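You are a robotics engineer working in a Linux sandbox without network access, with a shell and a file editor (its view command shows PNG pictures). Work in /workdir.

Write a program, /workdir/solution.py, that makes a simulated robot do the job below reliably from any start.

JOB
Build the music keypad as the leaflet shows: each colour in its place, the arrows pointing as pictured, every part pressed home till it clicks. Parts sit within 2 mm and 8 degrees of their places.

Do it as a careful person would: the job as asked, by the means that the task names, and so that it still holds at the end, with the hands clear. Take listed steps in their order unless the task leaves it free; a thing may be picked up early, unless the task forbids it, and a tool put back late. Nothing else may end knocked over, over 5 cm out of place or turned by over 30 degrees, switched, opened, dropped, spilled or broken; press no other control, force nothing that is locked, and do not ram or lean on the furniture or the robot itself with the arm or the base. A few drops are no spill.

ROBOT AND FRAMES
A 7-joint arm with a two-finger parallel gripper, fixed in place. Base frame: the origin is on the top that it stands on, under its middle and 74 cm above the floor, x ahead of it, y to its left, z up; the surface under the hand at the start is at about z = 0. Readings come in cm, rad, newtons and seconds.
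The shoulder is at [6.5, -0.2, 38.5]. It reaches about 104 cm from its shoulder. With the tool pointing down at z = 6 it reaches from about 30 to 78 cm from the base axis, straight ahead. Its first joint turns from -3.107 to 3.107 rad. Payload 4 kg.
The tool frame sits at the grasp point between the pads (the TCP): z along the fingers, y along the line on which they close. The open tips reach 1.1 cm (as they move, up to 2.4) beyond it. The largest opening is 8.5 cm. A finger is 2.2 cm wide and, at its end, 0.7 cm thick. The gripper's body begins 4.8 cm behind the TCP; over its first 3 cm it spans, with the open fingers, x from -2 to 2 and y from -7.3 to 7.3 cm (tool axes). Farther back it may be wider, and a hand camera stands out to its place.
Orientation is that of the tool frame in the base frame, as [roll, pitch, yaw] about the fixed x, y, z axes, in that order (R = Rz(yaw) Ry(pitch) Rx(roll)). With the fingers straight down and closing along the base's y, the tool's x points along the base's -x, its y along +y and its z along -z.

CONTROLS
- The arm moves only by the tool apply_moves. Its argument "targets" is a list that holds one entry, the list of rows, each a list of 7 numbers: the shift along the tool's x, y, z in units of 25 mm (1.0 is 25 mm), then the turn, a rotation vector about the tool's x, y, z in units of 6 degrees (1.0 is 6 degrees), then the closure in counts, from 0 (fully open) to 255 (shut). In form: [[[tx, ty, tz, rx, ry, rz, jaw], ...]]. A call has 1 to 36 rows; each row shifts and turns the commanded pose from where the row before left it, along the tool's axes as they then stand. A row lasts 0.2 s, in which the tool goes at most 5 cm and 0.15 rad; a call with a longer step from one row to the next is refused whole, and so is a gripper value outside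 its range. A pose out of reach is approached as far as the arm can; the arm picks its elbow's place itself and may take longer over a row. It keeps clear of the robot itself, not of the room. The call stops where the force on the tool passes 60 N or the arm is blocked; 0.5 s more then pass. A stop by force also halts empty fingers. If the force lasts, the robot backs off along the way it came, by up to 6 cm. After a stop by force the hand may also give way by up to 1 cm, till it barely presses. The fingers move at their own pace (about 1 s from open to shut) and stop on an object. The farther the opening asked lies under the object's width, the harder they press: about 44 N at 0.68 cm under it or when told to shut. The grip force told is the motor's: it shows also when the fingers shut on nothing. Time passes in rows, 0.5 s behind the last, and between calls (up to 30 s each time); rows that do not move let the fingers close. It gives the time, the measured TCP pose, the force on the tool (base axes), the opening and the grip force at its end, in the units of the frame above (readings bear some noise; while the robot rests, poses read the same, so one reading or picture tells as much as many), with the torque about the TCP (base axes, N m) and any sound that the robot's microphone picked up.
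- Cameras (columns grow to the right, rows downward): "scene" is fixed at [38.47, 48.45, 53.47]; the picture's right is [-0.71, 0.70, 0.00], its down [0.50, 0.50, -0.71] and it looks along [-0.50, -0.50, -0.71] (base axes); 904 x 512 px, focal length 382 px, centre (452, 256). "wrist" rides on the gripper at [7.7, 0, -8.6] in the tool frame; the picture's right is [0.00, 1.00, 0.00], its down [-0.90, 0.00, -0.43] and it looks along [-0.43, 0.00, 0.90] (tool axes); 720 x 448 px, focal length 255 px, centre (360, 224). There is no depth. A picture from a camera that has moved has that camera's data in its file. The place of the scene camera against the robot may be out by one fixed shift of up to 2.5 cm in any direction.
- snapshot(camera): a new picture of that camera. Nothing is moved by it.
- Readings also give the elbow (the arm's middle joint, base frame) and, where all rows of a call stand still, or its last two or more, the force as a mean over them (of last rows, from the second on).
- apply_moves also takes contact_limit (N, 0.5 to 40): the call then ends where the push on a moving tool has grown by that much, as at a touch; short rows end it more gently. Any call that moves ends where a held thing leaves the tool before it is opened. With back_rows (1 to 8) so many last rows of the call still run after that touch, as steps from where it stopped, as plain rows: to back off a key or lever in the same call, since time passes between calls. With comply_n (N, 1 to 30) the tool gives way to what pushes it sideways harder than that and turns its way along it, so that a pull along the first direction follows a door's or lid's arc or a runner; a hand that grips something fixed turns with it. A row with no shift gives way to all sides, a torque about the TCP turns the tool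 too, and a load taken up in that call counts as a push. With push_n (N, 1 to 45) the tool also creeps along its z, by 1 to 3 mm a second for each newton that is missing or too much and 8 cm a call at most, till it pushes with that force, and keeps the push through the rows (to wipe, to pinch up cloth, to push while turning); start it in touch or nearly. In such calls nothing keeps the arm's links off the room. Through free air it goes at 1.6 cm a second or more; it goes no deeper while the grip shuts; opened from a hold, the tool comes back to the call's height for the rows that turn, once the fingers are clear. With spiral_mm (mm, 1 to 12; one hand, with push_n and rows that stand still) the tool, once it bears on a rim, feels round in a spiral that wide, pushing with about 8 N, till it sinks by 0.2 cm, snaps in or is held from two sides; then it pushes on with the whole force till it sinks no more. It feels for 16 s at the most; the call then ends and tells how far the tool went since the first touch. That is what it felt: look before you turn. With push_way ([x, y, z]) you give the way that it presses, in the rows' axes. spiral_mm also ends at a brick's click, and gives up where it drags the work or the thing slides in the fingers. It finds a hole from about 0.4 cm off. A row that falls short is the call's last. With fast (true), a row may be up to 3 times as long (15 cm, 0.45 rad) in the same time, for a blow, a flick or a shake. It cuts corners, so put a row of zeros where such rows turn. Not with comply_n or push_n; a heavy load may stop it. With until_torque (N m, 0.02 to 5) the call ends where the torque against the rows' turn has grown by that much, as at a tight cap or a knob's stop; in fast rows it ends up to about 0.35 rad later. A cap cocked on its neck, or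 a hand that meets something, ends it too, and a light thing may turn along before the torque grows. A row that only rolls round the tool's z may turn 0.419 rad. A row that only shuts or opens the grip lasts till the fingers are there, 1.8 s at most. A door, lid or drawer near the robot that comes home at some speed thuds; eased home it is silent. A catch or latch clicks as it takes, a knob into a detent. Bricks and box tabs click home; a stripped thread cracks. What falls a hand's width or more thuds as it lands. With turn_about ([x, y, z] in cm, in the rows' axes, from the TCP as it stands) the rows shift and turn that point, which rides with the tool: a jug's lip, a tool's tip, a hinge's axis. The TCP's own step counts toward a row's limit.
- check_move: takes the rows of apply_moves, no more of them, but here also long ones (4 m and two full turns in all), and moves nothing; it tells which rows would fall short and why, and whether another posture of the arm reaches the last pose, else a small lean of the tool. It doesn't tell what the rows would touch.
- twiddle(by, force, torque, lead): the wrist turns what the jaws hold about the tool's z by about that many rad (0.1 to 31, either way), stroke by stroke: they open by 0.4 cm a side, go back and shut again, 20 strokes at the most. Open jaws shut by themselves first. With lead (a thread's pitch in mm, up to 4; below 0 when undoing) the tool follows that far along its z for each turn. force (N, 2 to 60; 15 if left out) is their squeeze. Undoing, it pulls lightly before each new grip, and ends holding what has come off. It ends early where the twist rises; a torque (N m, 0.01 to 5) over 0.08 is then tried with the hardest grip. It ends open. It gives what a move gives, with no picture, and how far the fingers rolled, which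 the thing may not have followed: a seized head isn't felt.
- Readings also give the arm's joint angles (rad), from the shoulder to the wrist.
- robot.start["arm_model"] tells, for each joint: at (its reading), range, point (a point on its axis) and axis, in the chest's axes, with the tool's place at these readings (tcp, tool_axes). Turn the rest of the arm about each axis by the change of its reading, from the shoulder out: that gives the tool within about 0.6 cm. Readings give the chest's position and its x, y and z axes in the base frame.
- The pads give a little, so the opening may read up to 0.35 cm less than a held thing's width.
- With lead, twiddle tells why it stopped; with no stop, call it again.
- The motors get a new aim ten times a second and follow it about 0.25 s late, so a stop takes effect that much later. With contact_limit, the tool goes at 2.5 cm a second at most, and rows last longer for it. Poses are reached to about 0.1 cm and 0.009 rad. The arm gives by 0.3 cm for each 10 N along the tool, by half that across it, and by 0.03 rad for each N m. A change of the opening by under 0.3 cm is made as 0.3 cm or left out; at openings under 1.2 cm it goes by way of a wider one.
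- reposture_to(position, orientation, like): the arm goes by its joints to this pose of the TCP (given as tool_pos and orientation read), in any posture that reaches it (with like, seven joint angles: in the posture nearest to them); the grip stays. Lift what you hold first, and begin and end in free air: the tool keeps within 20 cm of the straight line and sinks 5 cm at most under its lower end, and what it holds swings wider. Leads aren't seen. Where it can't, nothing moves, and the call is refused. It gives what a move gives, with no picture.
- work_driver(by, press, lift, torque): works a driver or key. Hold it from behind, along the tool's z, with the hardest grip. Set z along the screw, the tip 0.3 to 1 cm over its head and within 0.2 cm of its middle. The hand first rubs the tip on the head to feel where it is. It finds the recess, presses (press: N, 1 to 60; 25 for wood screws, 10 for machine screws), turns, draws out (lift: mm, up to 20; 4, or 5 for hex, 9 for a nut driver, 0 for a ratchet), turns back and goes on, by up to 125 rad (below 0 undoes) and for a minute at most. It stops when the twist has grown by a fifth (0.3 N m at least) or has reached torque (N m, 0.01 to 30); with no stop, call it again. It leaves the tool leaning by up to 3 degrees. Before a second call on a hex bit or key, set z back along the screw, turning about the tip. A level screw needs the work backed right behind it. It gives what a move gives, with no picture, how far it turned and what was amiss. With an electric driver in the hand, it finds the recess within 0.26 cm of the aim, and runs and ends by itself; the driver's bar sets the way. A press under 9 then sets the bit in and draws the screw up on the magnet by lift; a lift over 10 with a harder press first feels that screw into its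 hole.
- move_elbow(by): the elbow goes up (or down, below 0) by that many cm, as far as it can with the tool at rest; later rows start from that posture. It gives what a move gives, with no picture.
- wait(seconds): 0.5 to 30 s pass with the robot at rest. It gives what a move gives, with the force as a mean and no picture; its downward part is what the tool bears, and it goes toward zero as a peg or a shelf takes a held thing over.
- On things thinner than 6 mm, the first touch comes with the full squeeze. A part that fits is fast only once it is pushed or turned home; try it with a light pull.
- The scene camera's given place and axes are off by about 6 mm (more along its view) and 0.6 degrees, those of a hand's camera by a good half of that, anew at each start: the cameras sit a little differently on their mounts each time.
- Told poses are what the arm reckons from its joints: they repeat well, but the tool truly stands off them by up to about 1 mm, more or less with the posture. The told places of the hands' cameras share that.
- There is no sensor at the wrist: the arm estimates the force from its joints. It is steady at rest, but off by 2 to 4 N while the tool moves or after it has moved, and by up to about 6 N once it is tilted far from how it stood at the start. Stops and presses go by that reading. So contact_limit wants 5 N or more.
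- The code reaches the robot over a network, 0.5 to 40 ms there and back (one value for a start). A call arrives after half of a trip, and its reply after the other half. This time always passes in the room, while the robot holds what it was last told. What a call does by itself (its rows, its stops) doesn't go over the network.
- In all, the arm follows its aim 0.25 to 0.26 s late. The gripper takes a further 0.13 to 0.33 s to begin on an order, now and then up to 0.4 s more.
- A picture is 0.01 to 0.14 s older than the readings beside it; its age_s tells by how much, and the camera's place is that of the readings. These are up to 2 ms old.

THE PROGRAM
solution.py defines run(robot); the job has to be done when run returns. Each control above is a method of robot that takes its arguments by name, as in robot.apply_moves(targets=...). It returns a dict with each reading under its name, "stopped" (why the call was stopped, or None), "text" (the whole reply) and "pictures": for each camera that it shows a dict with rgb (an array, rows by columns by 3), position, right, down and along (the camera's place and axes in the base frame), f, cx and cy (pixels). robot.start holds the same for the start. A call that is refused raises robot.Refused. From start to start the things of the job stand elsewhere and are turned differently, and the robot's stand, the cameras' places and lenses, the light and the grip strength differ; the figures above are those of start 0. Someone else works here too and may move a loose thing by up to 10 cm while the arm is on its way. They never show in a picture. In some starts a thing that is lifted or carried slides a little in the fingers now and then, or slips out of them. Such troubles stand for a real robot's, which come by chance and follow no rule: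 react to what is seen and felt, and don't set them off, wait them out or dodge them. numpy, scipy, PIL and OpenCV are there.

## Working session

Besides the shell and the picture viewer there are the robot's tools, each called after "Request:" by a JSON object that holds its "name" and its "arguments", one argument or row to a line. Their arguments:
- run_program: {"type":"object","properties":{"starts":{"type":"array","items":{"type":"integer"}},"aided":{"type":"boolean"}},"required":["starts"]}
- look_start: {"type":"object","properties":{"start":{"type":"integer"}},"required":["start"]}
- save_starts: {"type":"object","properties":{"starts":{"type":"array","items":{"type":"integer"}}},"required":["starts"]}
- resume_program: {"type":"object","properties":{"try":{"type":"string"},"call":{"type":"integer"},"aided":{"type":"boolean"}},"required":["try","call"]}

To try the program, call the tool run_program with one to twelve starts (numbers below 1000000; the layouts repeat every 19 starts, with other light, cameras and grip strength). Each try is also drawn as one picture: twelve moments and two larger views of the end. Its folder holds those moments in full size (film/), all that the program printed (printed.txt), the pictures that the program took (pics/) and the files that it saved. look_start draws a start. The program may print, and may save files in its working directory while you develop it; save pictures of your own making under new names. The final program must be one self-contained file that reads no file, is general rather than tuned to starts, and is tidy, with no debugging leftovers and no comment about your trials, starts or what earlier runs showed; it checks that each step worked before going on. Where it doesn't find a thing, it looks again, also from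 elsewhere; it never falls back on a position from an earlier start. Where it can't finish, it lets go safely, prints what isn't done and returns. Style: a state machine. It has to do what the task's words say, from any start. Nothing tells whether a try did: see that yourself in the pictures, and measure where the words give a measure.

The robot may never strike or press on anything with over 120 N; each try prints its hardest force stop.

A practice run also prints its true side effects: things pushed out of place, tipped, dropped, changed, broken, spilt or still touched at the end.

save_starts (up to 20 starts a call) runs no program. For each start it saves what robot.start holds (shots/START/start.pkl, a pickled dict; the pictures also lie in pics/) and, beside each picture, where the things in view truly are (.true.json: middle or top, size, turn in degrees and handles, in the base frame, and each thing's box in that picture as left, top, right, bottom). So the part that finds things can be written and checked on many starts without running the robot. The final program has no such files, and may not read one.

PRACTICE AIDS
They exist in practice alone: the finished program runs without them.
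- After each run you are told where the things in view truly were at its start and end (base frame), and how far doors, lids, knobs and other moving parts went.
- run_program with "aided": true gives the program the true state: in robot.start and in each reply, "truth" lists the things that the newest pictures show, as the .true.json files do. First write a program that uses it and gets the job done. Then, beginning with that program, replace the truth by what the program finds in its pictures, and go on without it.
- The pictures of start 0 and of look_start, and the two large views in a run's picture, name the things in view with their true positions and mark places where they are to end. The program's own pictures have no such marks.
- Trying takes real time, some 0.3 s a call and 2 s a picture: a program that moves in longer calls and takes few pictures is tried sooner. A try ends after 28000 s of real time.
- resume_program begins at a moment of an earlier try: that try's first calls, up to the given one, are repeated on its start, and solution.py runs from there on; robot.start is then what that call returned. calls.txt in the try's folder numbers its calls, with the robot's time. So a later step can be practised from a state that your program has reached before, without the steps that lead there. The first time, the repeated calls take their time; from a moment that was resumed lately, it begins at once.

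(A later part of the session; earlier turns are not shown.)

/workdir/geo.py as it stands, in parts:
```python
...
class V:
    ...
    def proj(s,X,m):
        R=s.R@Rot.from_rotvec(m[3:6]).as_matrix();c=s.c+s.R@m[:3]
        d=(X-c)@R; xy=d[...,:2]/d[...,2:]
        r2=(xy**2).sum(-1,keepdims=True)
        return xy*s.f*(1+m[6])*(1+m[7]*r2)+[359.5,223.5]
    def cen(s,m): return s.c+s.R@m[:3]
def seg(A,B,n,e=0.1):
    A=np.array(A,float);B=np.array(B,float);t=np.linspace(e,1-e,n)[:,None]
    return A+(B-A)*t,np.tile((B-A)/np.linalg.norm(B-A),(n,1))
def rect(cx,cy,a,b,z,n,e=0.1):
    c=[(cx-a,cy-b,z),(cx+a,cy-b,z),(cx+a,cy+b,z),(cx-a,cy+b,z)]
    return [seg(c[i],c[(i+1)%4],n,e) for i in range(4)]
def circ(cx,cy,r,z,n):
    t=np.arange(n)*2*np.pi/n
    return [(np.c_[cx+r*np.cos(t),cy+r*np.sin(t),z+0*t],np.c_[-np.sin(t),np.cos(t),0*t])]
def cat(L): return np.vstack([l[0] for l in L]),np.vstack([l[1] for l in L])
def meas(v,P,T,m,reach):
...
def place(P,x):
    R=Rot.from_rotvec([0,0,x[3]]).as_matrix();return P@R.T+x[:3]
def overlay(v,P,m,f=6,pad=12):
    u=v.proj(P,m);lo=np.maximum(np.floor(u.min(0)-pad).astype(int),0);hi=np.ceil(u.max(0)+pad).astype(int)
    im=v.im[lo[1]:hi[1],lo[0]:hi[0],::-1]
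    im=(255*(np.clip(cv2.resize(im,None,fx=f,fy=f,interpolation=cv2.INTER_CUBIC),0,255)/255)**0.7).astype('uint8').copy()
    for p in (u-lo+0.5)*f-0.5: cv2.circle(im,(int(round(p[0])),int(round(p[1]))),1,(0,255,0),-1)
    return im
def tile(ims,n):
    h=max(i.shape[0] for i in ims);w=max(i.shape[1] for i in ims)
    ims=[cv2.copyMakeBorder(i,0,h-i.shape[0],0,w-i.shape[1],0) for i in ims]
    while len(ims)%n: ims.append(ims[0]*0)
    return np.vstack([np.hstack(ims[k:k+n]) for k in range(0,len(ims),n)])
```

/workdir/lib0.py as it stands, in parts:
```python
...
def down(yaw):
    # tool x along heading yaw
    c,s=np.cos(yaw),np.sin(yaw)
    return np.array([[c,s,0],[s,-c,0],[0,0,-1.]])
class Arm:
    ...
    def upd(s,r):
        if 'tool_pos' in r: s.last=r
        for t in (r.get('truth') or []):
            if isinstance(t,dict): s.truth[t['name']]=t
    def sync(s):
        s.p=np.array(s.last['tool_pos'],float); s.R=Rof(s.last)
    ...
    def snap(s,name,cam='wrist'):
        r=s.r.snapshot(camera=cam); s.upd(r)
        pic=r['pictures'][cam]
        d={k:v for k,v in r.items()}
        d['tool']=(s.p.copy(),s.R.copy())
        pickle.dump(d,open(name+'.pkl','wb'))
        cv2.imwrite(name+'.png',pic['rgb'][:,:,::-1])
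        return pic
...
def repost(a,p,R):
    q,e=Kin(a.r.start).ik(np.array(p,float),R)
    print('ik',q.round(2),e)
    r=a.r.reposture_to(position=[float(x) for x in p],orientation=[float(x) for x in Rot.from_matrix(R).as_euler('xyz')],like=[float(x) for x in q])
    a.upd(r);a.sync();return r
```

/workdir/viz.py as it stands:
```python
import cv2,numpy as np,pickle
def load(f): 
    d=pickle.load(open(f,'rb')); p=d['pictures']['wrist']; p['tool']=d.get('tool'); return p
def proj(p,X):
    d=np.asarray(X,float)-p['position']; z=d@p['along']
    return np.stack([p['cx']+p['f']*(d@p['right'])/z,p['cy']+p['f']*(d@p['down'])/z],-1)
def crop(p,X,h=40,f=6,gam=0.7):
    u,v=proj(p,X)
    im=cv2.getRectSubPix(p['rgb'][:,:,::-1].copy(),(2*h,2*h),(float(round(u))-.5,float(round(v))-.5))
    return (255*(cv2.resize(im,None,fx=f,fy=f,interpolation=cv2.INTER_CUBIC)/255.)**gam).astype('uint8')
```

View /workdir/v/a.png

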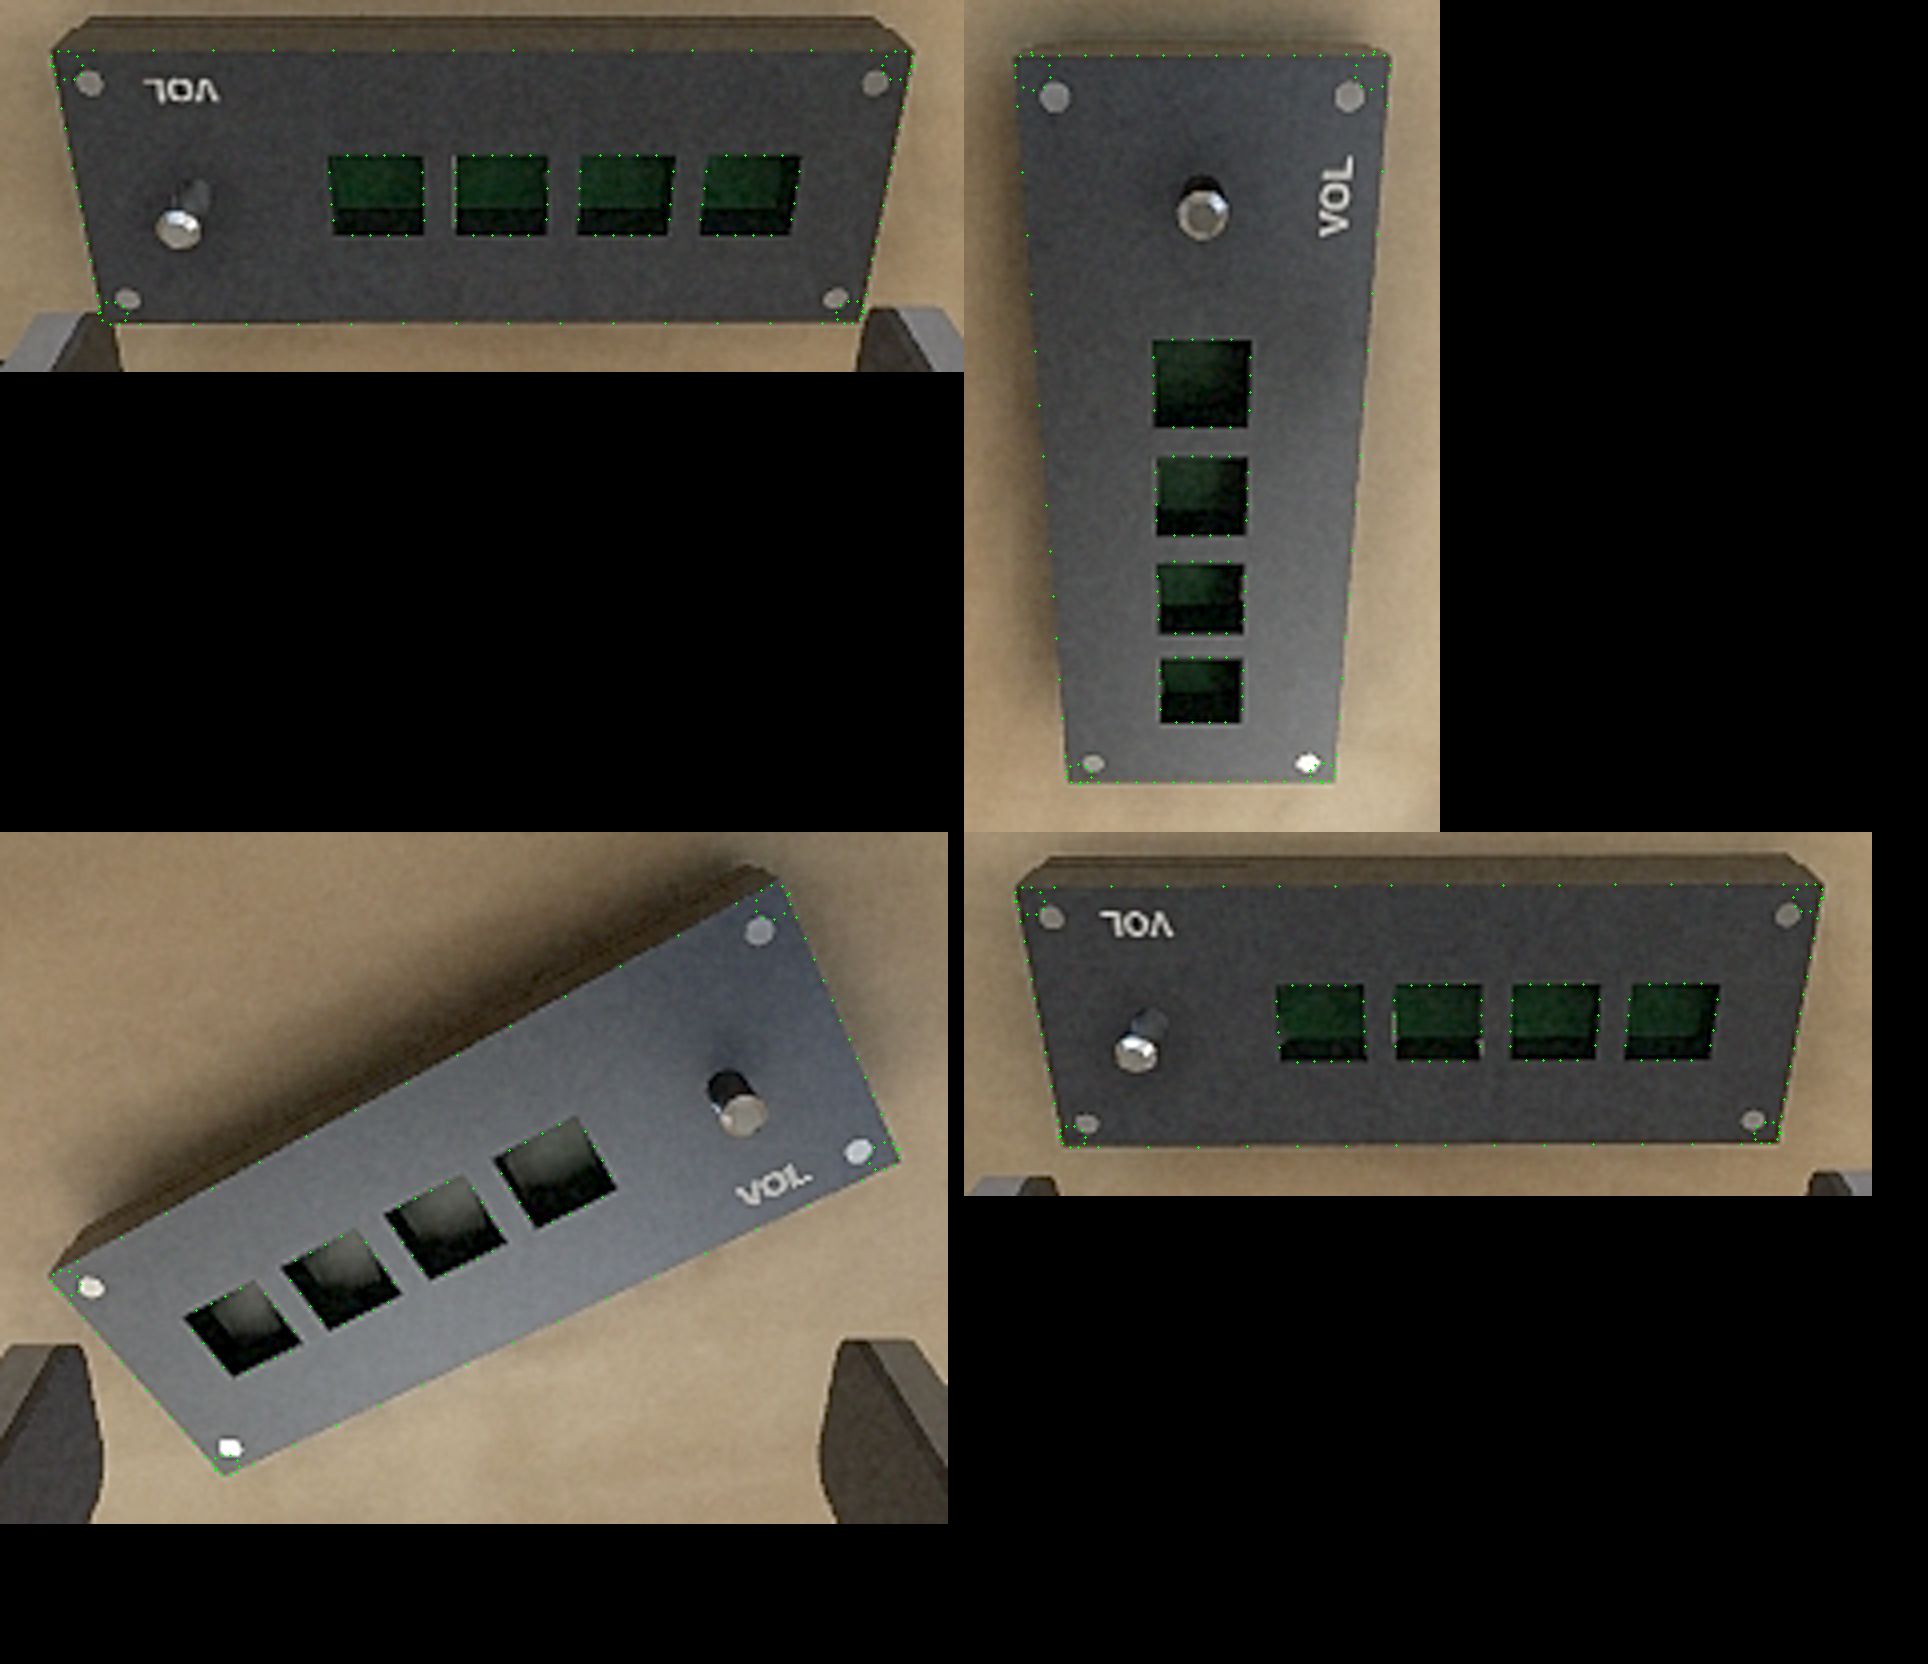

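```bash
cd /workdir; cat > g2.py <<'E'
from geo import *
np.set_printoptions(suppress=True,linewidth=160)
vs=[V(load(f'runs/005_start7/case{k}.pkl')) for k in range(8)]+[V(load(f'runs/004_start7/case0.pkl'))]
names=['a','b','h','sx','sy','sr','sh','x0','pitch','hw','kx','kr','kh']
g0=np.array([6.2,2.4,1.6,5.7,1.9,0.2,0.03,-4.1,1.905,0.7,4.2,0.28,2.8])
def model(g):
    a,b,h,sx,sy,sr,sh,x0,pitch,hw,kx,kr,kh=g
    L=rect(0,0,a,b,h,14,0.05)
    for i in(-1,1):
        for j in(-1,1): L+=circ(i*sx,j*sy,sr,h+sh,10)
    for k in range(4): L+=rect(x0+k*pitch,0,hw,hw,h,4,0.2)
    L+=circ(kx,0,kr,kh,14)
    return cat(L)
x=np.r_[np.load('cal7.npy')[:12],g0]; x[6:8]=0
sig=np.r_[[.4]*3,[.007]*3,1e-5,1e-5,10,10,1e-3,1,[1]*13]; x0=x.copy();x0[:8]=0
for reach in(3,2,2,1.5,1.5,1.5):
    P,T=model(x[12:]);Pw=place(P,x[8:12]);Tw=place(T,np.r_[0,0,0,x[11]])
    M=[meas(v,Pw,Tw,x[:8],reach) for v in vs]
    def res(x):
        Pw=place(model(x[12:])[0],x[8:12])
        return np.concatenate([((v.proj(Pw,x[:8])-q)*n).sum(1)*w for v,(q,n,w) in zip(vs,M)]+[(x-x0)/sig*0.3])
    r=least_squares(res,x,loss='cauchy',f_scale=max(0.2,reach/5),x_scale=np.minimum(sig,.1));x=r.x
    print(reach,np.median(abs(r.fun[r.fun!=0])).round(3),x[:12].round(4))
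print({k:float(v) for k,v in zip(names,x[12:].round(3))})
np.save('cal7b.npy',x)
m=x[:8]
P,T=model(x[12:])
for v in vs:
    y=x[8:12].copy()
    q,n,w=meas(v,place(P,y),place(T,np.r_[0,0,0,y[3]]),m,1.5)
    r=least_squares(lambda y:((v.proj(place(P,y),m)-q)*n).sum(1)*w,y,loss='cauchy',f_scale=0.2)
    print((r.x-y).round(3),np.median(abs(r.fun[r.fun!=0])).round(3))
Pw=place(model(x[12:])[0],x[8:12])
cv2.imwrite('v/a.png',tile([overlay(v,Pw,x[:8],4) for v in (vs[1],vs[8])],2))
# parts
def fitpart(files,model,g0,pose,names,sgs):
    vs=[V(load(f)) for f in files]
    x=np.r_[pose,g0,np.zeros(3*len(vs))];x0=x.copy();ng=len(g0)
    sig=np.r_[1,1,1e-3,1,sgs,[0.03]*(3*len(vs))]
    def pts(x,i):
        P,T,N1,N2=model(x[4:4+ng]);y=x[:4]+np.r_[x[4+ng+3*i:7+ng+3*i],0];r=np.r_[0,0,0,y[3]]
        return place(P,y),place(T,r),place(N1,r),place(N2,r)
    for reach in(2,1.5,1.5,1,1,1):
        M=[]
        for i,v in enumerate(vs):
            P,T,N1,N2=pts(x,i);d=v.cen(m)-P
            a=(d*N1).sum(1)>0;b=(d*N2).sum(1)>0
            q,n,w=meas(v,P,T,m,reach);M.append((q,n,w*np.where(a^b,1,0.3*(a&b))))
        f=lambda x:np.concatenate([((v.proj(pts(x,i)[0],m)-M[i][0])*M[i][1]).sum(1)*M[i][2] for i,v in enumerate(vs)]+[(x-x0)/sig*0.3])
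        r=least_squares(f,x,loss='cauchy',f_scale=0.3);x=r.x
    print(x[:4].round(3),{k:float(v) for k,v in zip(names,x[4:].round(3))},np.median(abs(r.fun[r.fun!=0])).round(3),x[4+ng:].round(2))
    return [overlay(v,pts(x,i)[0][M[i][2]>0],m,7,6) for i,v in enumerate(vs)]
def frustum(a0,z0,a1,z1,n=6):
    L=[];s=(a0-a1)/(z1-z0)
    for k in range(4):
        R=Rot.from_rotvec([0,0,k*np.pi/2]).as_matrix()
        for A,B,n1,n2 in(([a0,-a0,z0],[a0,a0,z0],[1,0,s],[0,0,-1]),([a1,-a1,z1],[a1,a1,z1],[1,0,s],[0,0,1]),([a0,a0,z0],[a1,a1,z1],[1,0,s],[0,1,s])):
            P,T=seg(A,B,n,0.15);L.append([P@R.T,T@R.T,np.tile(R@n1,(n,1)),np.tile(R@n2,(n,1))])
    return [np.vstack([l[i] for l in L]) for i in range(4)]
ims=fitpart([f'runs/006_start7/orange{j}_{t}.pkl' for j in(0,1) for t in(-25,0,25,45)],lambda g:frustum(g[0],g[1],g[2],g[3]),[.9,0,.72,1.05],[48.85,-16.1,0,np.radians(-75)],['a0','z0','a1','z1'],[1]*4)
def sw(g):
    return [np.vstack(k) for k in zip(frustum(g[0],g[1],g[0],g[2]),frustum(g[3],g[2],g[4],g[5]))]
ims+=fitpart([f'runs/006_start7/red{j}_{t}.pkl' for j in(0,1) for t in(-25,0,25,45)],sw,[.78,.8,.9,.7,.57,1.45],[68.45,-1.9,0,np.radians(67)],['af','zf0','zf1','ah0','ah1','zh'],[1]*6)
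cv2.imwrite('v/b.png',tile(ims,4))
E
python3 g2.py
```

```text
3 0.134 [-0.0371 -0.3821  0.4461 -0.0025  0.0055 -0.0006  0.      0.     57.353   6.415  -0.      0.3711]
2 0.134 [-0.0522 -0.3108  0.2865 -0.0025  0.0062 -0.0023  0.      0.     57.3531  6.4163 -0.      0.373 ]
2 0.132 [-0.0539 -0.3198  0.3057 -0.0025  0.0063 -0.0026  0.      0.     57.3531  6.4162 -0.      0.3732]
1.5 0.13 [-0.0641 -0.3197  0.295  -0.0026  0.0069 -0.0038  0.      0.     57.3531  6.4165 -0.      0.3745]
1.5 0.13 [-0.0641 -0.3199  0.2956 -0.0026  0.0069 -0.0038  0.      0.     57.3531  6.4165 -0.      0.3745]
1.5 0.13 [-0.0642 -0.32    0.2957 -0.0026  0.0069 -0.0038  0.      0.     57.3531  6.4165 -0.      0.3745]
{'a': 6.213, 'b': 2.407, 'h': 1.427, 'sx': 5.714, 'sy': 1.904, 'sr': 0.183, 'sh': 0.029, 'x0': -4.108, 'pitch': 1.91, 'hw': 0.709, 'kx': 4.411, 'kr': 0.303, 'kh': 2.422}
[ 0.009  0.007  0.001 -0.   ] 0.112
[ 0.001 -0.01   0.012 -0.001] 0.093
[ 0.003 -0.009 -0.025 -0.001] 0.089
[-0.007  0.     0.023  0.   ] 0.089
[ 0.006 -0.004  0.003 -0.001] 0.063
[-0.007  0.011 -0.009 -0.001] 0.061
[ 0.023 -0.015 -0.01   0.007] 0.06
[-0.001  0.006  0.001 -0.   ] 0.085
[-0.001 -0.018  0.015 -0.   ] 0.085
[ 48.882 -16.021   0.     -1.307] {'a0': 0.879, 'z0': 0.056, 'a1': 0.684, 'z1': 1.032} 0.106 [-0.02 -0.11 -0.02 -0.05 -0.   -0.01  0.   -0.29  0.03 -0.07  0.01 -0.02  0.02  0.02 -0.    0.01 -0.05  0.05  0.13  0.    0.09  0.13 -0.   -0.  ]
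[68.425 -1.931 -0.     1.185] {'af': 0.764, 'zf0': 0.745, 'zf1': 0.846, 'ah0': 0.762, 'ah1': 0.555, 'zh': 1.356} 0.129 [-0.02 -0.12  0.11  0.1   0.21  0.05 -0.01 -0.11 -0.01  0.04 -0.   -0.    0.11 -0.06  0.25  0.09  0.    0.13 -0.    0.05 -0.04 -0.02  0.05 -0.09]
```

View /workdir/v/b.png

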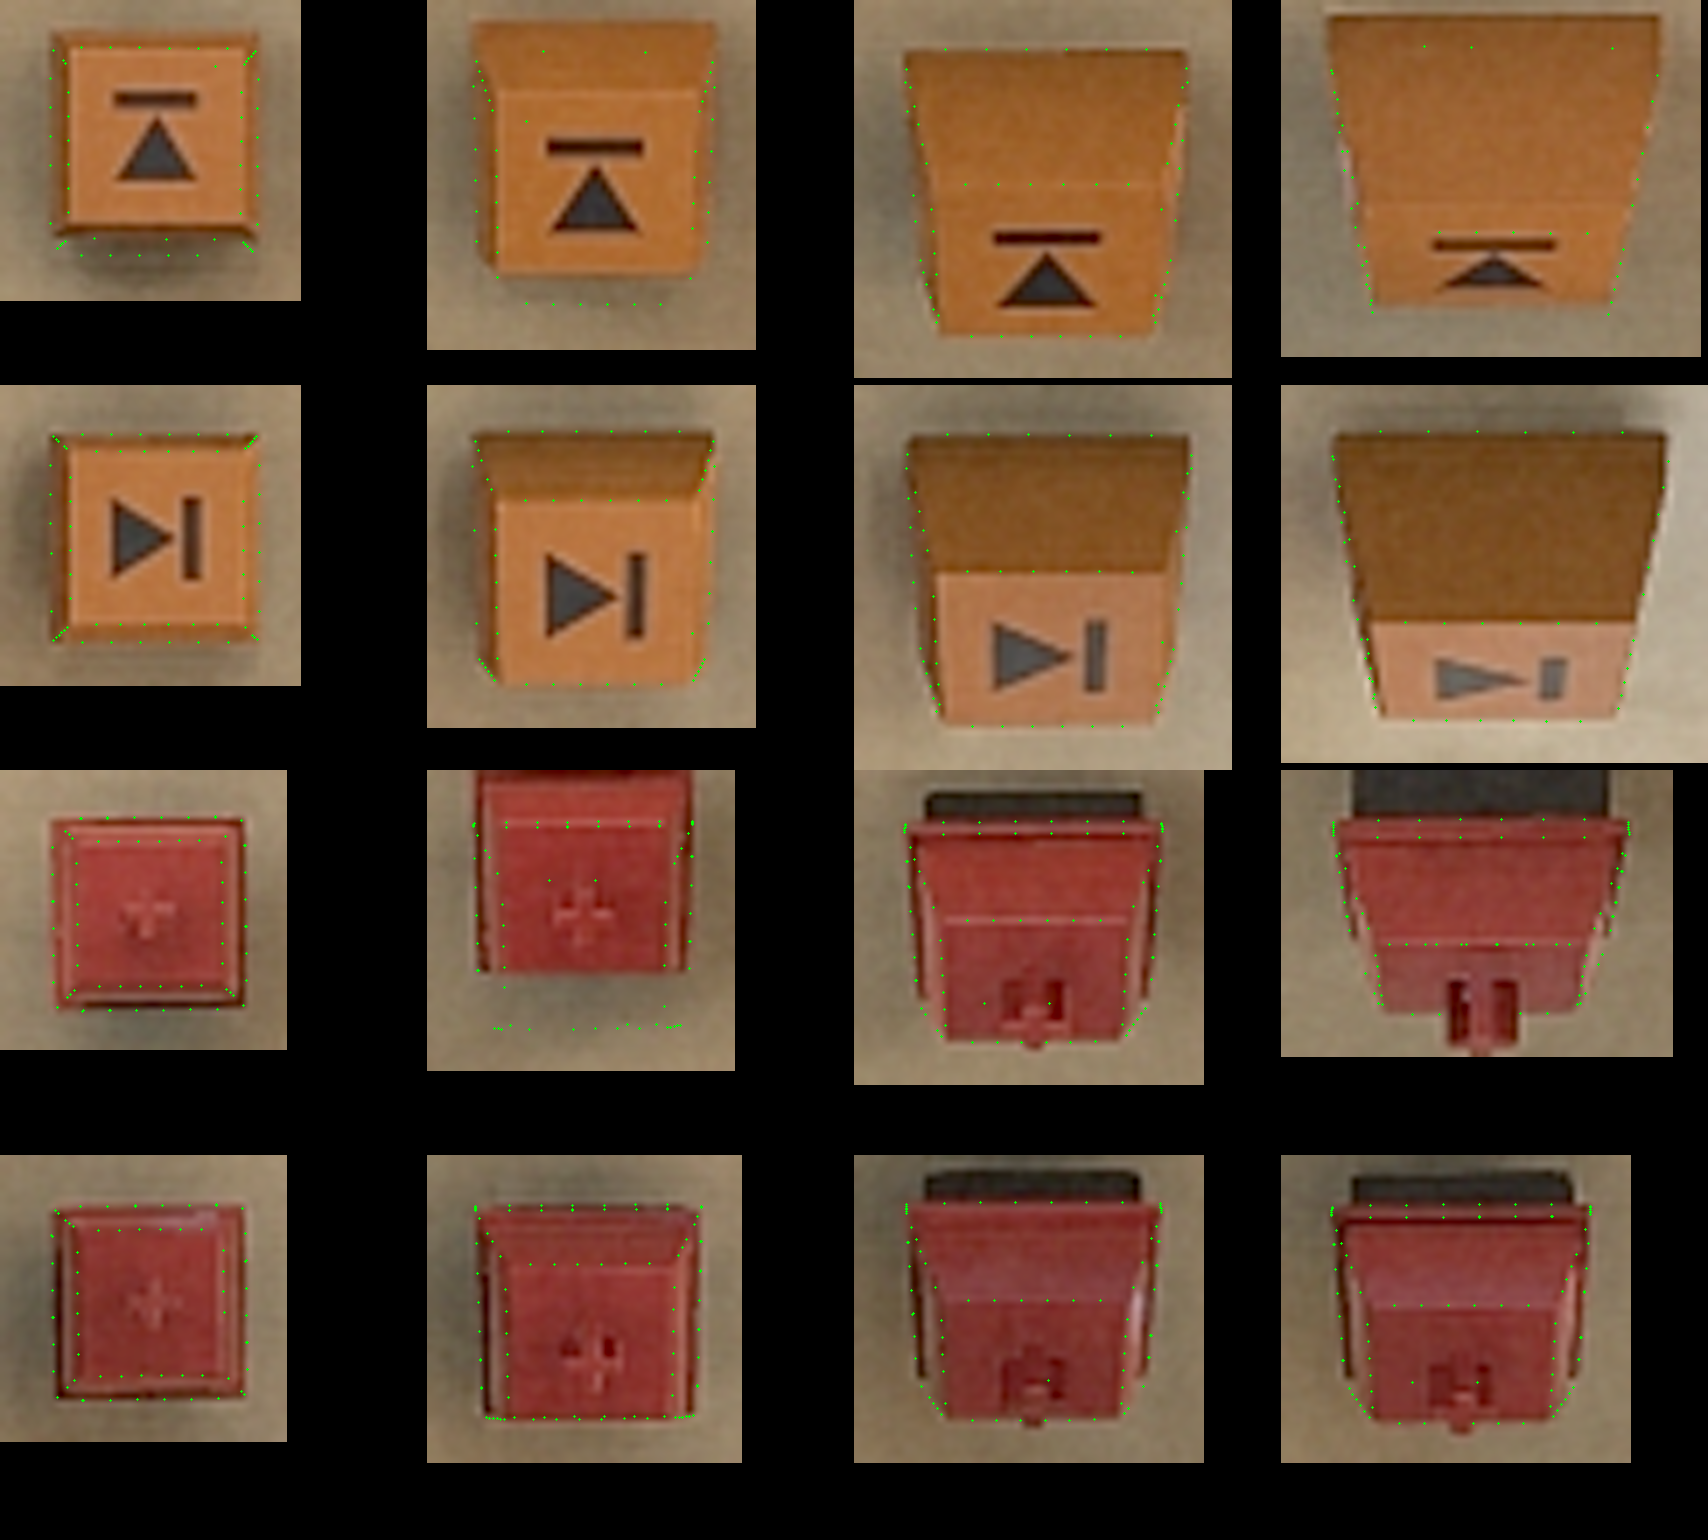

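```bash
cd /workdir; sed -i 's/g0=np.array(\[6.2,2.4,1.6,5.7,1.9,0.2,0.03,-4.1,1.905,0.7,4.2,0.28,2.8\])/g0=np.array([6.2,2.4,1.8,5.7,1.9,0.2,0.03,-4.1,1.905,0.7,4.4,0.3,2.8])/; s/x\[6:8\]=0$/x[6:8]=0; x[:6]=[-0.064,-0.16,-0.04,-0.0026,0.0069,-0.0038]/; s/10,10,1e-3,1,\[1\]\*13\]/10,10,1e-4,1,1,1,1e-4,[1]*10]/' g2.py; sed -i 's/for reach in(2,1.5,1.5,1,1,1)/for reach in(3,2,2,1.5,1.5,1,1,1)/' g2.py; python3 g2.py | tail -13
```

```text
1.5 0.128 [-0.1036 -0.1587 -0.0403 -0.0026  0.009  -0.0083  0.      0.     57.3532  6.417  -0.      0.3794]
{'a': 6.213, 'b': 2.407, 'h': 1.8, 'sx': 5.714, 'sy': 1.904, 'sr': 0.183, 'sh': 0.029, 'x0': -4.108, 'pitch': 1.91, 'hw': 0.709, 'kx': 4.411, 'kr': 0.303, 'kh': 2.795}
[ 0.01   0.009  0.001 -0.   ] 0.112
[ 0.001 -0.009  0.012 -0.001] 0.093
[ 0.003 -0.01  -0.025 -0.001] 0.089
[-0.008  0.     0.023  0.   ] 0.09
[ 0.007 -0.004  0.003 -0.001] 0.064
[-0.007  0.011 -0.009 -0.001] 0.062
[ 0.022 -0.016 -0.011  0.007] 0.06
[-0.001  0.006  0.001 -0.   ] 0.085
[ 0.    -0.019  0.015 -0.   ] 0.083
[ 48.86  -16.111   0.     -1.301] {'a0': 0.92, 'z0': 0.056, 'a1': 0.715, 'z1': 1.071} 0.102 [-0.01  0.   -0.38  0.01  0.02 -0.08 -0.01 -0.01  0.    0.01 -0.04 -0.    0.01 -0.02 -1.94 -0.14 -0.   -0.07 -0.02  0.06  0.07  0.02  0.07  0.06]
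[68.43  -1.905  0.     1.189] {'af': 0.784, 'zf0': 0.921, 'zf1': 0.927, 'ah0': 0.787, 'ah1': 0.563, 'zh': 1.539} 0.12 [ 0.04 -0.01 -0.   -0.01 -0.1  -0.01  0.   -0.13  0.01  0.   -0.16  0.03 -0.04 -0.02  0.09  0.02  0.02  0.14  0.    0.03 -0.02 -0.01  0.03 -0.06]
```

View /workdir/v/b.png

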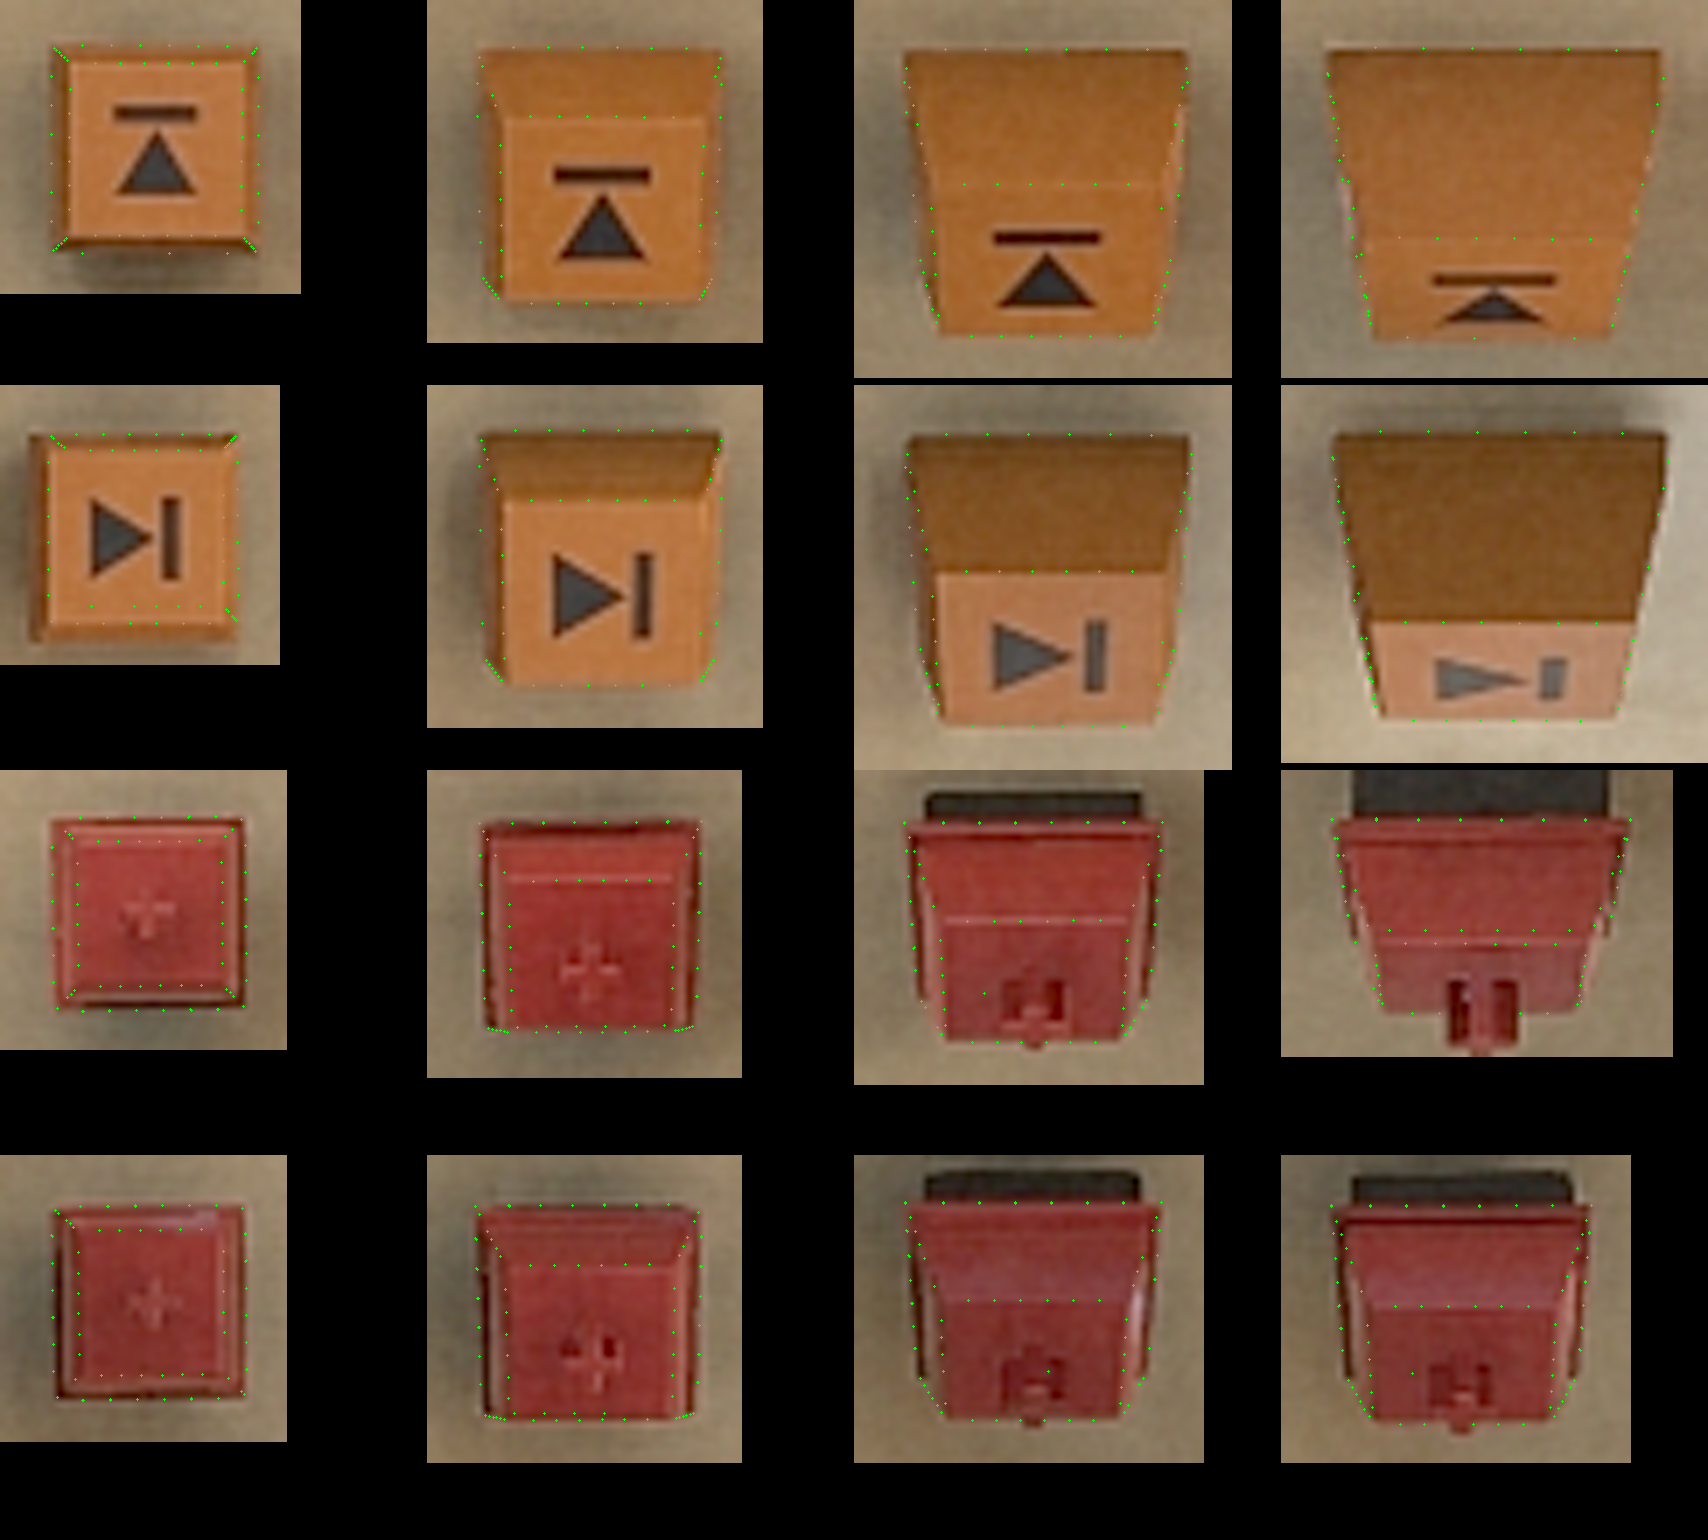

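```bash
cd /workdir; cat >> lib0.py <<'E'
def short(r):
    keep=[l for l in r['text'].split('\n') if not l.startswith(('chest','joint','elbow','truth'))]
    return ' | '.join(keep)
def cnt(w): return float(np.interp(-w,[-8.51,-6.51,-4.53,-3.24,-2.53,-1.84,-1.13,-0.44,0],[0,60,120,160,180,200,220,240,255]))
class Arm2(Arm):
    def go(s,p,R=None,jaw=None,step=4.0,hold=0,**kw):
        R=s.R if R is None else R
        if jaw is not None: s.jaw=jaw
        rows=s.rows(p,R,step)+[[0,0,0,0,0,0,s.jaw]]*hold
        for i in range(0,len(rows),36):
            r=s.r.apply_moves(targets=[rows[i:i+36]],**kw); s.upd(r)
        s.p=np.array(p,float);s.R=R
        if np.linalg.norm(s.p-r['tool_pos'])>0.25 or r['stopped']: s.p=np.array(r['tool_pos'])
        return r
    def grip(s,jaw):
        s.jaw=jaw; r=s.r.apply_moves(targets=[[[0,0,0,0,0,0,jaw]]+[[0,0,0,0,0,0,jaw]]*2]);s.upd(r);return r
    def push(s,n,rows=5,**kw):
        r=s.r.apply_moves(targets=[[[0,0,0,0,0,0,s.jaw]]*rows],push_n=n,**kw);s.upd(r);s.p=np.array(r['tool_pos']);return r
    def at(s,dz): return s.p+[0,0,dz]
E
cat > t1.py <<'E'
def run(robot):
    a=Arm2(robot)
    repost(a,[45,-8,20],down(0.))
    a.R=down(0.)
    for w in (8.5,5,3,2,1.5,0.3):
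        a.go([42,-10,3.5],jaw=cnt(w),hold=4)
        r=a.go([42,-10,0.5],step=0.08 if w<4 else 0.1,contact_limit=6); print(w,short(r))
        a.go([42,-10,3.5])
    a.go([42,-10,25],jaw=0)
    for k,(p,h) in enumerate([([32,0,25],0.0),([25,22,25],0.0),([15,-28,25],-1.5),([30,-15,20],-0.5)]):
        if k==1: continue
        a.go(p,down(h));a.snap('base%d'%k)
    a.go([45,-8,20],down(0.));repost(a,[45,-8,20],down(0.))
    h=np.radians(9)
    a.go([51.03,-3.1,7],down(h),jaw=cnt(3))
    a.go([51.03,-3.1,3.2],step=1);a.snap('pre')
    print(short(a.grip(255)));a.snap('held')
    a.go(a.at(4))
    c=np.array([57.353,6.417,0]);y=np.radians(21.2);ex=np.array([np.cos(y),np.sin(y),0])
    T=c+ex*-4.1
    a.go(T+[0,0,7],down(y));a.snap('above')
    print(short(a.go(T+[0,0,5.3])));a.snap('above2')
    for i in range(14):
        r=a.go(a.at(-0.125),step=0.2);print(short(r))
        if abs(r['contact_force'][2])>40: break
    a.snap('in')
    print(short(a.grip(cnt(3))))
    a.go(a.at(5));a.snap('after')
E
cat lib0.py t1.py > solution.py
```

```text
(no output)
```

Request:
{"name": "run_program", "arguments": {
  "starts": [7],
  "aided": true
}}

```text
start 7: the program ran to its end; ended at 85 s after 60 calls; force stops 0; side effects: none; picture: runs/007_start7/film.png
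truly, at the start (base frame, cm): keypad case middle [57.3, 6.4, 1.4], turned 21.0 degrees; blue key switch middle [51.0, -3.1, 0.9], turned 99.0 degrees; teal key cap middle [72.3, 12.6, 0.5], turned -179.0 degrees; red key switch middle [68.4, -1.9, 0.9], turned 67.0 degrees; white key cap middle [54.5, -9.8, 0.5], turned -62.0 degrees; yellow key switch middle [69.2, 8.6, 0.9], turned -107.0 degrees; pink key cap middle [75.6, -5.2, 0.5], turned 46.0 degrees; green key switch middle [38.3, 12.6, 0.9], turned 83.0 degrees; orange key cap middle [48.8, -16.1, 0.5], turned -75.0 degrees; volume knob middle [55.1, -4.1, 0.8], turned -68.0 degrees; switch holder middle [39.9, 2.7, 0.4], turned 0.0 degrees; keypad leaflet middle [50.2, 29.4, 13.3], turned 0.0 degrees
truly, at the end (base frame, cm): keypad case middle [57.3, 6.4, 1.4], turned 21.0 degrees; blue key switch middle [53.5, 5.0, 1.9], turned 111.0 degrees; teal key cap middle [72.3, 12.6, 0.5], turned -179.0 degrees; red key switch middle [68.4, -1.9, 0.9], turned 67.0 degrees; white key cap middle [54.5, -9.8, 0.5], turned -62.0 degrees; yellow key switch middle [69.2, 8.6, 0.9], turned -107.0 degrees; pink key cap middle [75.6, -5.2, 0.5], turned 46.0 degrees; green key switch middle [38.3, 12.6, 0.9], turned 83.0 degrees; orange key cap middle [48.8, -16.1, 0.5], turned -75.0 degrees; volume knob middle [55.1, -4.1, 0.8], turned -68.0 degrees; switch holder middle [39.9, 2.7, 0.4], turned 0.0 degrees; keypad leaflet middle [50.2, 29.4, 13.3], turned 0.0 degrees
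3] | contact_force: [0.9, -1.2, 0.1] | wrist_torque: [0.07, 0.05, 0.12] | grip_width: 1.36 | grip_force: 28.9
t: 74.4 | tool_pos: [53.5, 4.9, 4.97] | orientation: [3.14, 0.0, 0.373] | contact_force: [0.9, -1.5, -0.1] | wrist_torque: [0.13, 0.01, 0.18] | grip_width: 1.36 | grip_force: 28.4
t: 75.1 | tool_pos: [53.53, 4.91, 4.85] | orientation: [3.14, -0.002, 0.374] | contact_force: [1.1, -1.6, -0.1] | wrist_torque: [0.12, 0.06, 0.1] | grip_width: 1.36 | grip_force: 28.7
t: 75.8 | tool_pos: [53.52, 4.92, 4.72] | orientation: [3.14, 0.0, 0.374] | contact_force: [1.2, -1.8, 0.2] | wrist_torque: [0.09, 0.12, 0.09] | grip_width: 1.36 | grip_force: 29.1
t: 76.5 | tool_pos: [53.52, 4.93, 4.6] | orientation: [3.14, 0.0, 0.374] | contact_force: [0.9, -2.0, -0.2] | wrist_torque: [0.17, 0.08, 0.07] | grip_width: 1.36 | grip_force: 27.9
t: 77.2 | tool_pos: [53.51, 4.91, 4.51] | orientation: [3.14, 0.0, 0.374] | contact_force: [0.6, -1.7, -0.1] | wrist_torque: [0.15, 0.07, 0.02] | grip_width: 1.36 | grip_force: 28.7
t: 77.9 | tool_pos: [53.49, 4.94, 4.35] | orientation: [3.14, 0.0, 0.374] | contact_force: [0.7, -1.6, 0.4] | wrist_torque: [0.1, 0.03, 0.01] | grip_width: 1.36 | grip_force: 28.9
t: 78.6 | tool_pos: [53.5, 4.94, 4.31] | orientation: [3.14, -0.002, 0.374] | contact_force: [1.0, -1.8, 1.7] | wrist_torque: [0.12, 0.07, 0.01] | grip_width: 1.36 | grip_force: 28.7
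t: 79.3 | tool_pos: [53.5, 4.95, 4.3] | orientation: [3.14, 0.0, 0.374] | contact_force: [-0.1, -2.0, 4.8] | wrist_torque: [0.11, 0.07, 0.0] | grip_width: 1.36 | grip_force: 28.9
t: 80.0 | tool_pos: [53.5, 4.95, 4.3] | orientation: [3.14, 0.0, 0.374] | contact_force: [-0.7, -2.1, 7.0] | wrist_torque: [0.12, 0.1, 0.0] | grip_width: 1.36 | grip_force: 28.7
t: 80.7 | tool_pos: [53.51, 4.93, 4.3] | orientation: [3.14, 0.0, 0.374] | contact_force: [-1.5, -2.1, 9.1] | wrist_torque: [0.11, 0.11, 0.01] | grip_width: 1.36 | grip_force: 29.2
t: 81.4 | tool_pos: [53.51, 4.93, 4.3] | orientation: [3.14, 0.0, 0.374] | contact_force: [-2.1, -2.2, 11.3] | wrist_torque: [0.1, 0.12, -0.01] | grip_width: 1.36 | grip_force: 29.0
t: 82.1 | tool_pos: [53.51, 4.93, 4.29] | orientation: [3.14, 0.0, 0.374] | contact_force: [-2.6, -2.3, 13.3] | wrist_torque: [0.11, 0.15, -0.01] | grip_width: 1.36 | grip_force: 29.4
t: 84.1 | tool_pos: [53.47, 4.92, 4.31] | orientation: [3.14, 0.0, 0.374] | contact_force: [0.8, -1.6, 0.1] | mean force: [0.78, -1.66, 0.38] | wrist_torque: [0.12, 0.08, -0.02] | grip_width: 2.97 | grip_force: 0.1
```

```bash
cd /workdir; cat runs/007*/printed.txt | sed 's/orientation: [^|]*| //; s/wrist_torque[^|]*| //'
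```

```text
ik [-0.21  0.5   0.    1.97  0.    0.68  0.21] 5.008616057558058e-16
8.5 t: 15.8 | tool_pos: [41.97, -10.01, 1.07] | contact_force: [0.4, -0.8, 0.9] | grip_width: 8.51 | grip_force: 0.8 | stopped in row 28: the force on the tool changed by as much as was asked; the commanded pose now lies on the row's line, as far along as the tool got
5 t: 22.6 | tool_pos: [41.98, -9.98, 2.1] | contact_force: [0.5, -0.9, 1.1] | grip_width: 5.04 | grip_force: 0.1 | stopped in row 18: the force on the tool changed by as much as was asked; the commanded pose now lies on the row's line, as far along as the tool got
3 t: 30.4 | tool_pos: [42.03, -10.01, 2.34] | contact_force: [-0.8, -1.1, 7.0] | grip_width: 2.92 | grip_force: 0.2
2 t: 37.6 | tool_pos: [41.99, -10.01, 2.41] | contact_force: [0.5, -0.2, 5.4] | grip_width: 2.05 | grip_force: 0.1
1.5 t: 44.7 | tool_pos: [42.02, -9.97, 2.43] | contact_force: [0.4, -0.8, 5.9] | grip_width: 1.52 | grip_force: 0.4
0.3 t: 52.3 | tool_pos: [41.97, -10.0, 2.39] | contact_force: [0.7, -0.9, 0.2] | grip_width: 0.28 | grip_force: 0.0 | stopped in row 2: the force on the tool changed by as much as was asked; the commanded pose now lies on the row's line, as far along as the tool got
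ik [-0.21  0.5   0.    1.97  0.    0.68  0.21] 5.008616057558058e-16
t: 69.6 | tool_pos: [51.02, -3.15, 3.28] | contact_force: [2.2, 0.3, 0.2] | mean force: [2.01, 0.3, 0.17] | grip_width: 1.36 | grip_force: 28.4
t: 72.2 | tool_pos: [53.52, 4.89, 5.33] | contact_force: [1.5, -0.8, -0.1] | grip_width: 1.36 | grip_force: 29.2
t: 73.0 | tool_pos: [53.52, 4.91, 5.17] | contact_force: [1.3, -0.9, 0.1] | grip_width: 1.36 | grip_force: 29.2
t: 73.7 | tool_pos: [53.5, 4.91, 5.06] | contact_force: [0.9, -1.2, 0.1] | grip_width: 1.36 | grip_force: 28.9
t: 74.4 | tool_pos: [53.5, 4.9, 4.97] | contact_force: [0.9, -1.5, -0.1] | grip_width: 1.36 | grip_force: 28.4
t: 75.1 | tool_pos: [53.53, 4.91, 4.85] | contact_force: [1.1, -1.6, -0.1] | grip_width: 1.36 | grip_force: 28.7
t: 75.8 | tool_pos: [53.52, 4.92, 4.72] | contact_force: [1.2, -1.8, 0.2] | grip_width: 1.36 | grip_force: 29.1
t: 76.5 | tool_pos: [53.52, 4.93, 4.6] | contact_force: [0.9, -2.0, -0.2] | grip_width: 1.36 | grip_force: 27.9
t: 77.2 | tool_pos: [53.51, 4.91, 4.51] | contact_force: [0.6, -1.7, -0.1] | grip_width: 1.36 | grip_force: 28.7
t: 77.9 | tool_pos: [53.49, 4.94, 4.35] | contact_force: [0.7, -1.6, 0.4] | grip_width: 1.36 | grip_force: 28.9
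t: 78.6 | tool_pos: [53.5, 4.94, 4.31] | contact_force: [1.0, -1.8, 1.7] | grip_width: 1.36 | grip_force: 28.7
t: 79.3 | tool_pos: [53.5, 4.95, 4.3] | contact_force: [-0.1, -2.0, 4.8] | grip_width: 1.36 | grip_force: 28.9
t: 80.0 | tool_pos: [53.5, 4.95, 4.3] | contact_force: [-0.7, -2.1, 7.0] | grip_width: 1.36 | grip_force: 28.7
t: 80.7 | tool_pos: [53.51, 4.93, 4.3] | contact_force: [-1.5, -2.1, 9.1] | grip_width: 1.36 | grip_force: 29.2
t: 81.4 | tool_pos: [53.51, 4.93, 4.3] | contact_force: [-2.1, -2.2, 11.3] | grip_width: 1.36 | grip_force: 29.0
t: 82.1 | tool_pos: [53.51, 4.93, 4.29] | contact_force: [-2.6, -2.3, 13.3] | grip_width: 1.36 | grip_force: 29.4
t: 84.1 | tool_pos: [53.47, 4.92, 4.31] | contact_force: [0.8, -1.6, 0.1] | mean force: [0.78, -1.66, 0.38] | grip_width: 2.97 | grip_force: 0.1
```

```bash
cd /workdir; cat > t1.py <<'E'
c=np.array([57.353,6.417,0]);y=np.radians(21.3);ex=np.array([np.cos(y),np.sin(y),0]);ey=np.array([-ex[1],ex[0],0])
def pr(t,r):
    s=short(r).split(' | ')
    print(t,' | '.join(x for x in s if not x.startswith(('orient','wrist_t'))))
def pick(a,p,h,z,nm):
    a.go(a.p*[1,1,0]+[0,0,8]);a.go([p[0],p[1],8],down(np.radians(h)),jaw=cnt(3.2))
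    a.go([p[0],p[1],z],step=1);pr('grip',a.grip(255));a.snap(nm+'_held');a.go([p[0],p[1],8])
def ramp(a,nm,F=42):
    for i in range(24):
        r=a.go(a.at(-0.25),step=0.3);a.p=a.pc=a.pc+[0,0,-0.25];pr(nm,r)
        if abs(r['contact_force'][2])>F or 'click' in r['text']: break
def run(robot):
    a=Arm2(robot)
    repost(a,[45,-8,20],down(0.))
    a.R=down(0.)
    pick(a,[51.03,-3.1],9,3.3,'blue')
    T=c+ex*-4.1
    a.go(T+[0,0,7],down(y));a.go(T+[0,0,4.4],step=0.5);a.pc=a.p.copy()
    ramp(a,'blue')
    a.sync();a.go(a.pc*[1,1,0]+[0,0,4.3]) if 0 else None
    r=robot.apply_moves(targets=[[[0,0,0,0,0,0,cnt(3)]]*3]);a.upd(r);pr('open',r);a.jaw=cnt(3)
    a.p=a.pc;a.go(T+[0,0,8]);pr('up',a.last)
    pick(a,[68.43,-1.9],-23,3.3,'red')
    T=c+ex*(-4.1+1.905)
    a.go(T+[0,0,7],down(y));a.go(T+ex*0.15+[0,0,5.2],step=0.5)
    pr('red spiral',a.push(35,spiral_mm=3));a.snap('red_in')
    pr('open',a.grip(cnt(3)));a.go(T+[0,0,8]);pr('up',a.last)
    pick(a,[72.35,12.6],1,2.7,'teal')
    T=c+ex*-4.1
    a.go(T+[0,0,8],down(y));a.snap('teal_above');a.go(T+[0,0,5.8],step=0.5);a.pc=a.p.copy();a.snap('teal_above2')
    ramp(a,'teal');a.snap('teal_in')
    pr('open',a.grip(cnt(3)));a.p=a.pc;a.go(T+[0,0,8]);pr('up',a.last);a.snap('teal_after')
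    pick(a,[55.13,-4.1],20,3.0,'knob')
    T=c+ex*4.4
    a.go(T+[0,0,8],down(y));a.snap('knob_above');a.go(T+[0,0,6.1],step=0.5);a.pc=a.p.copy();a.snap('knob_above2')
    ramp(a,'knob');a.snap('knob_in')
    pr('open',a.grip(cnt(3.5)));a.p=a.pc;a.go(T+[0,0,8]);pr('up',a.last);a.snap('knob_after')
    print(a.last.keys())
E
cat lib0.py t1.py > solution.py
```

```text
(no output)
```

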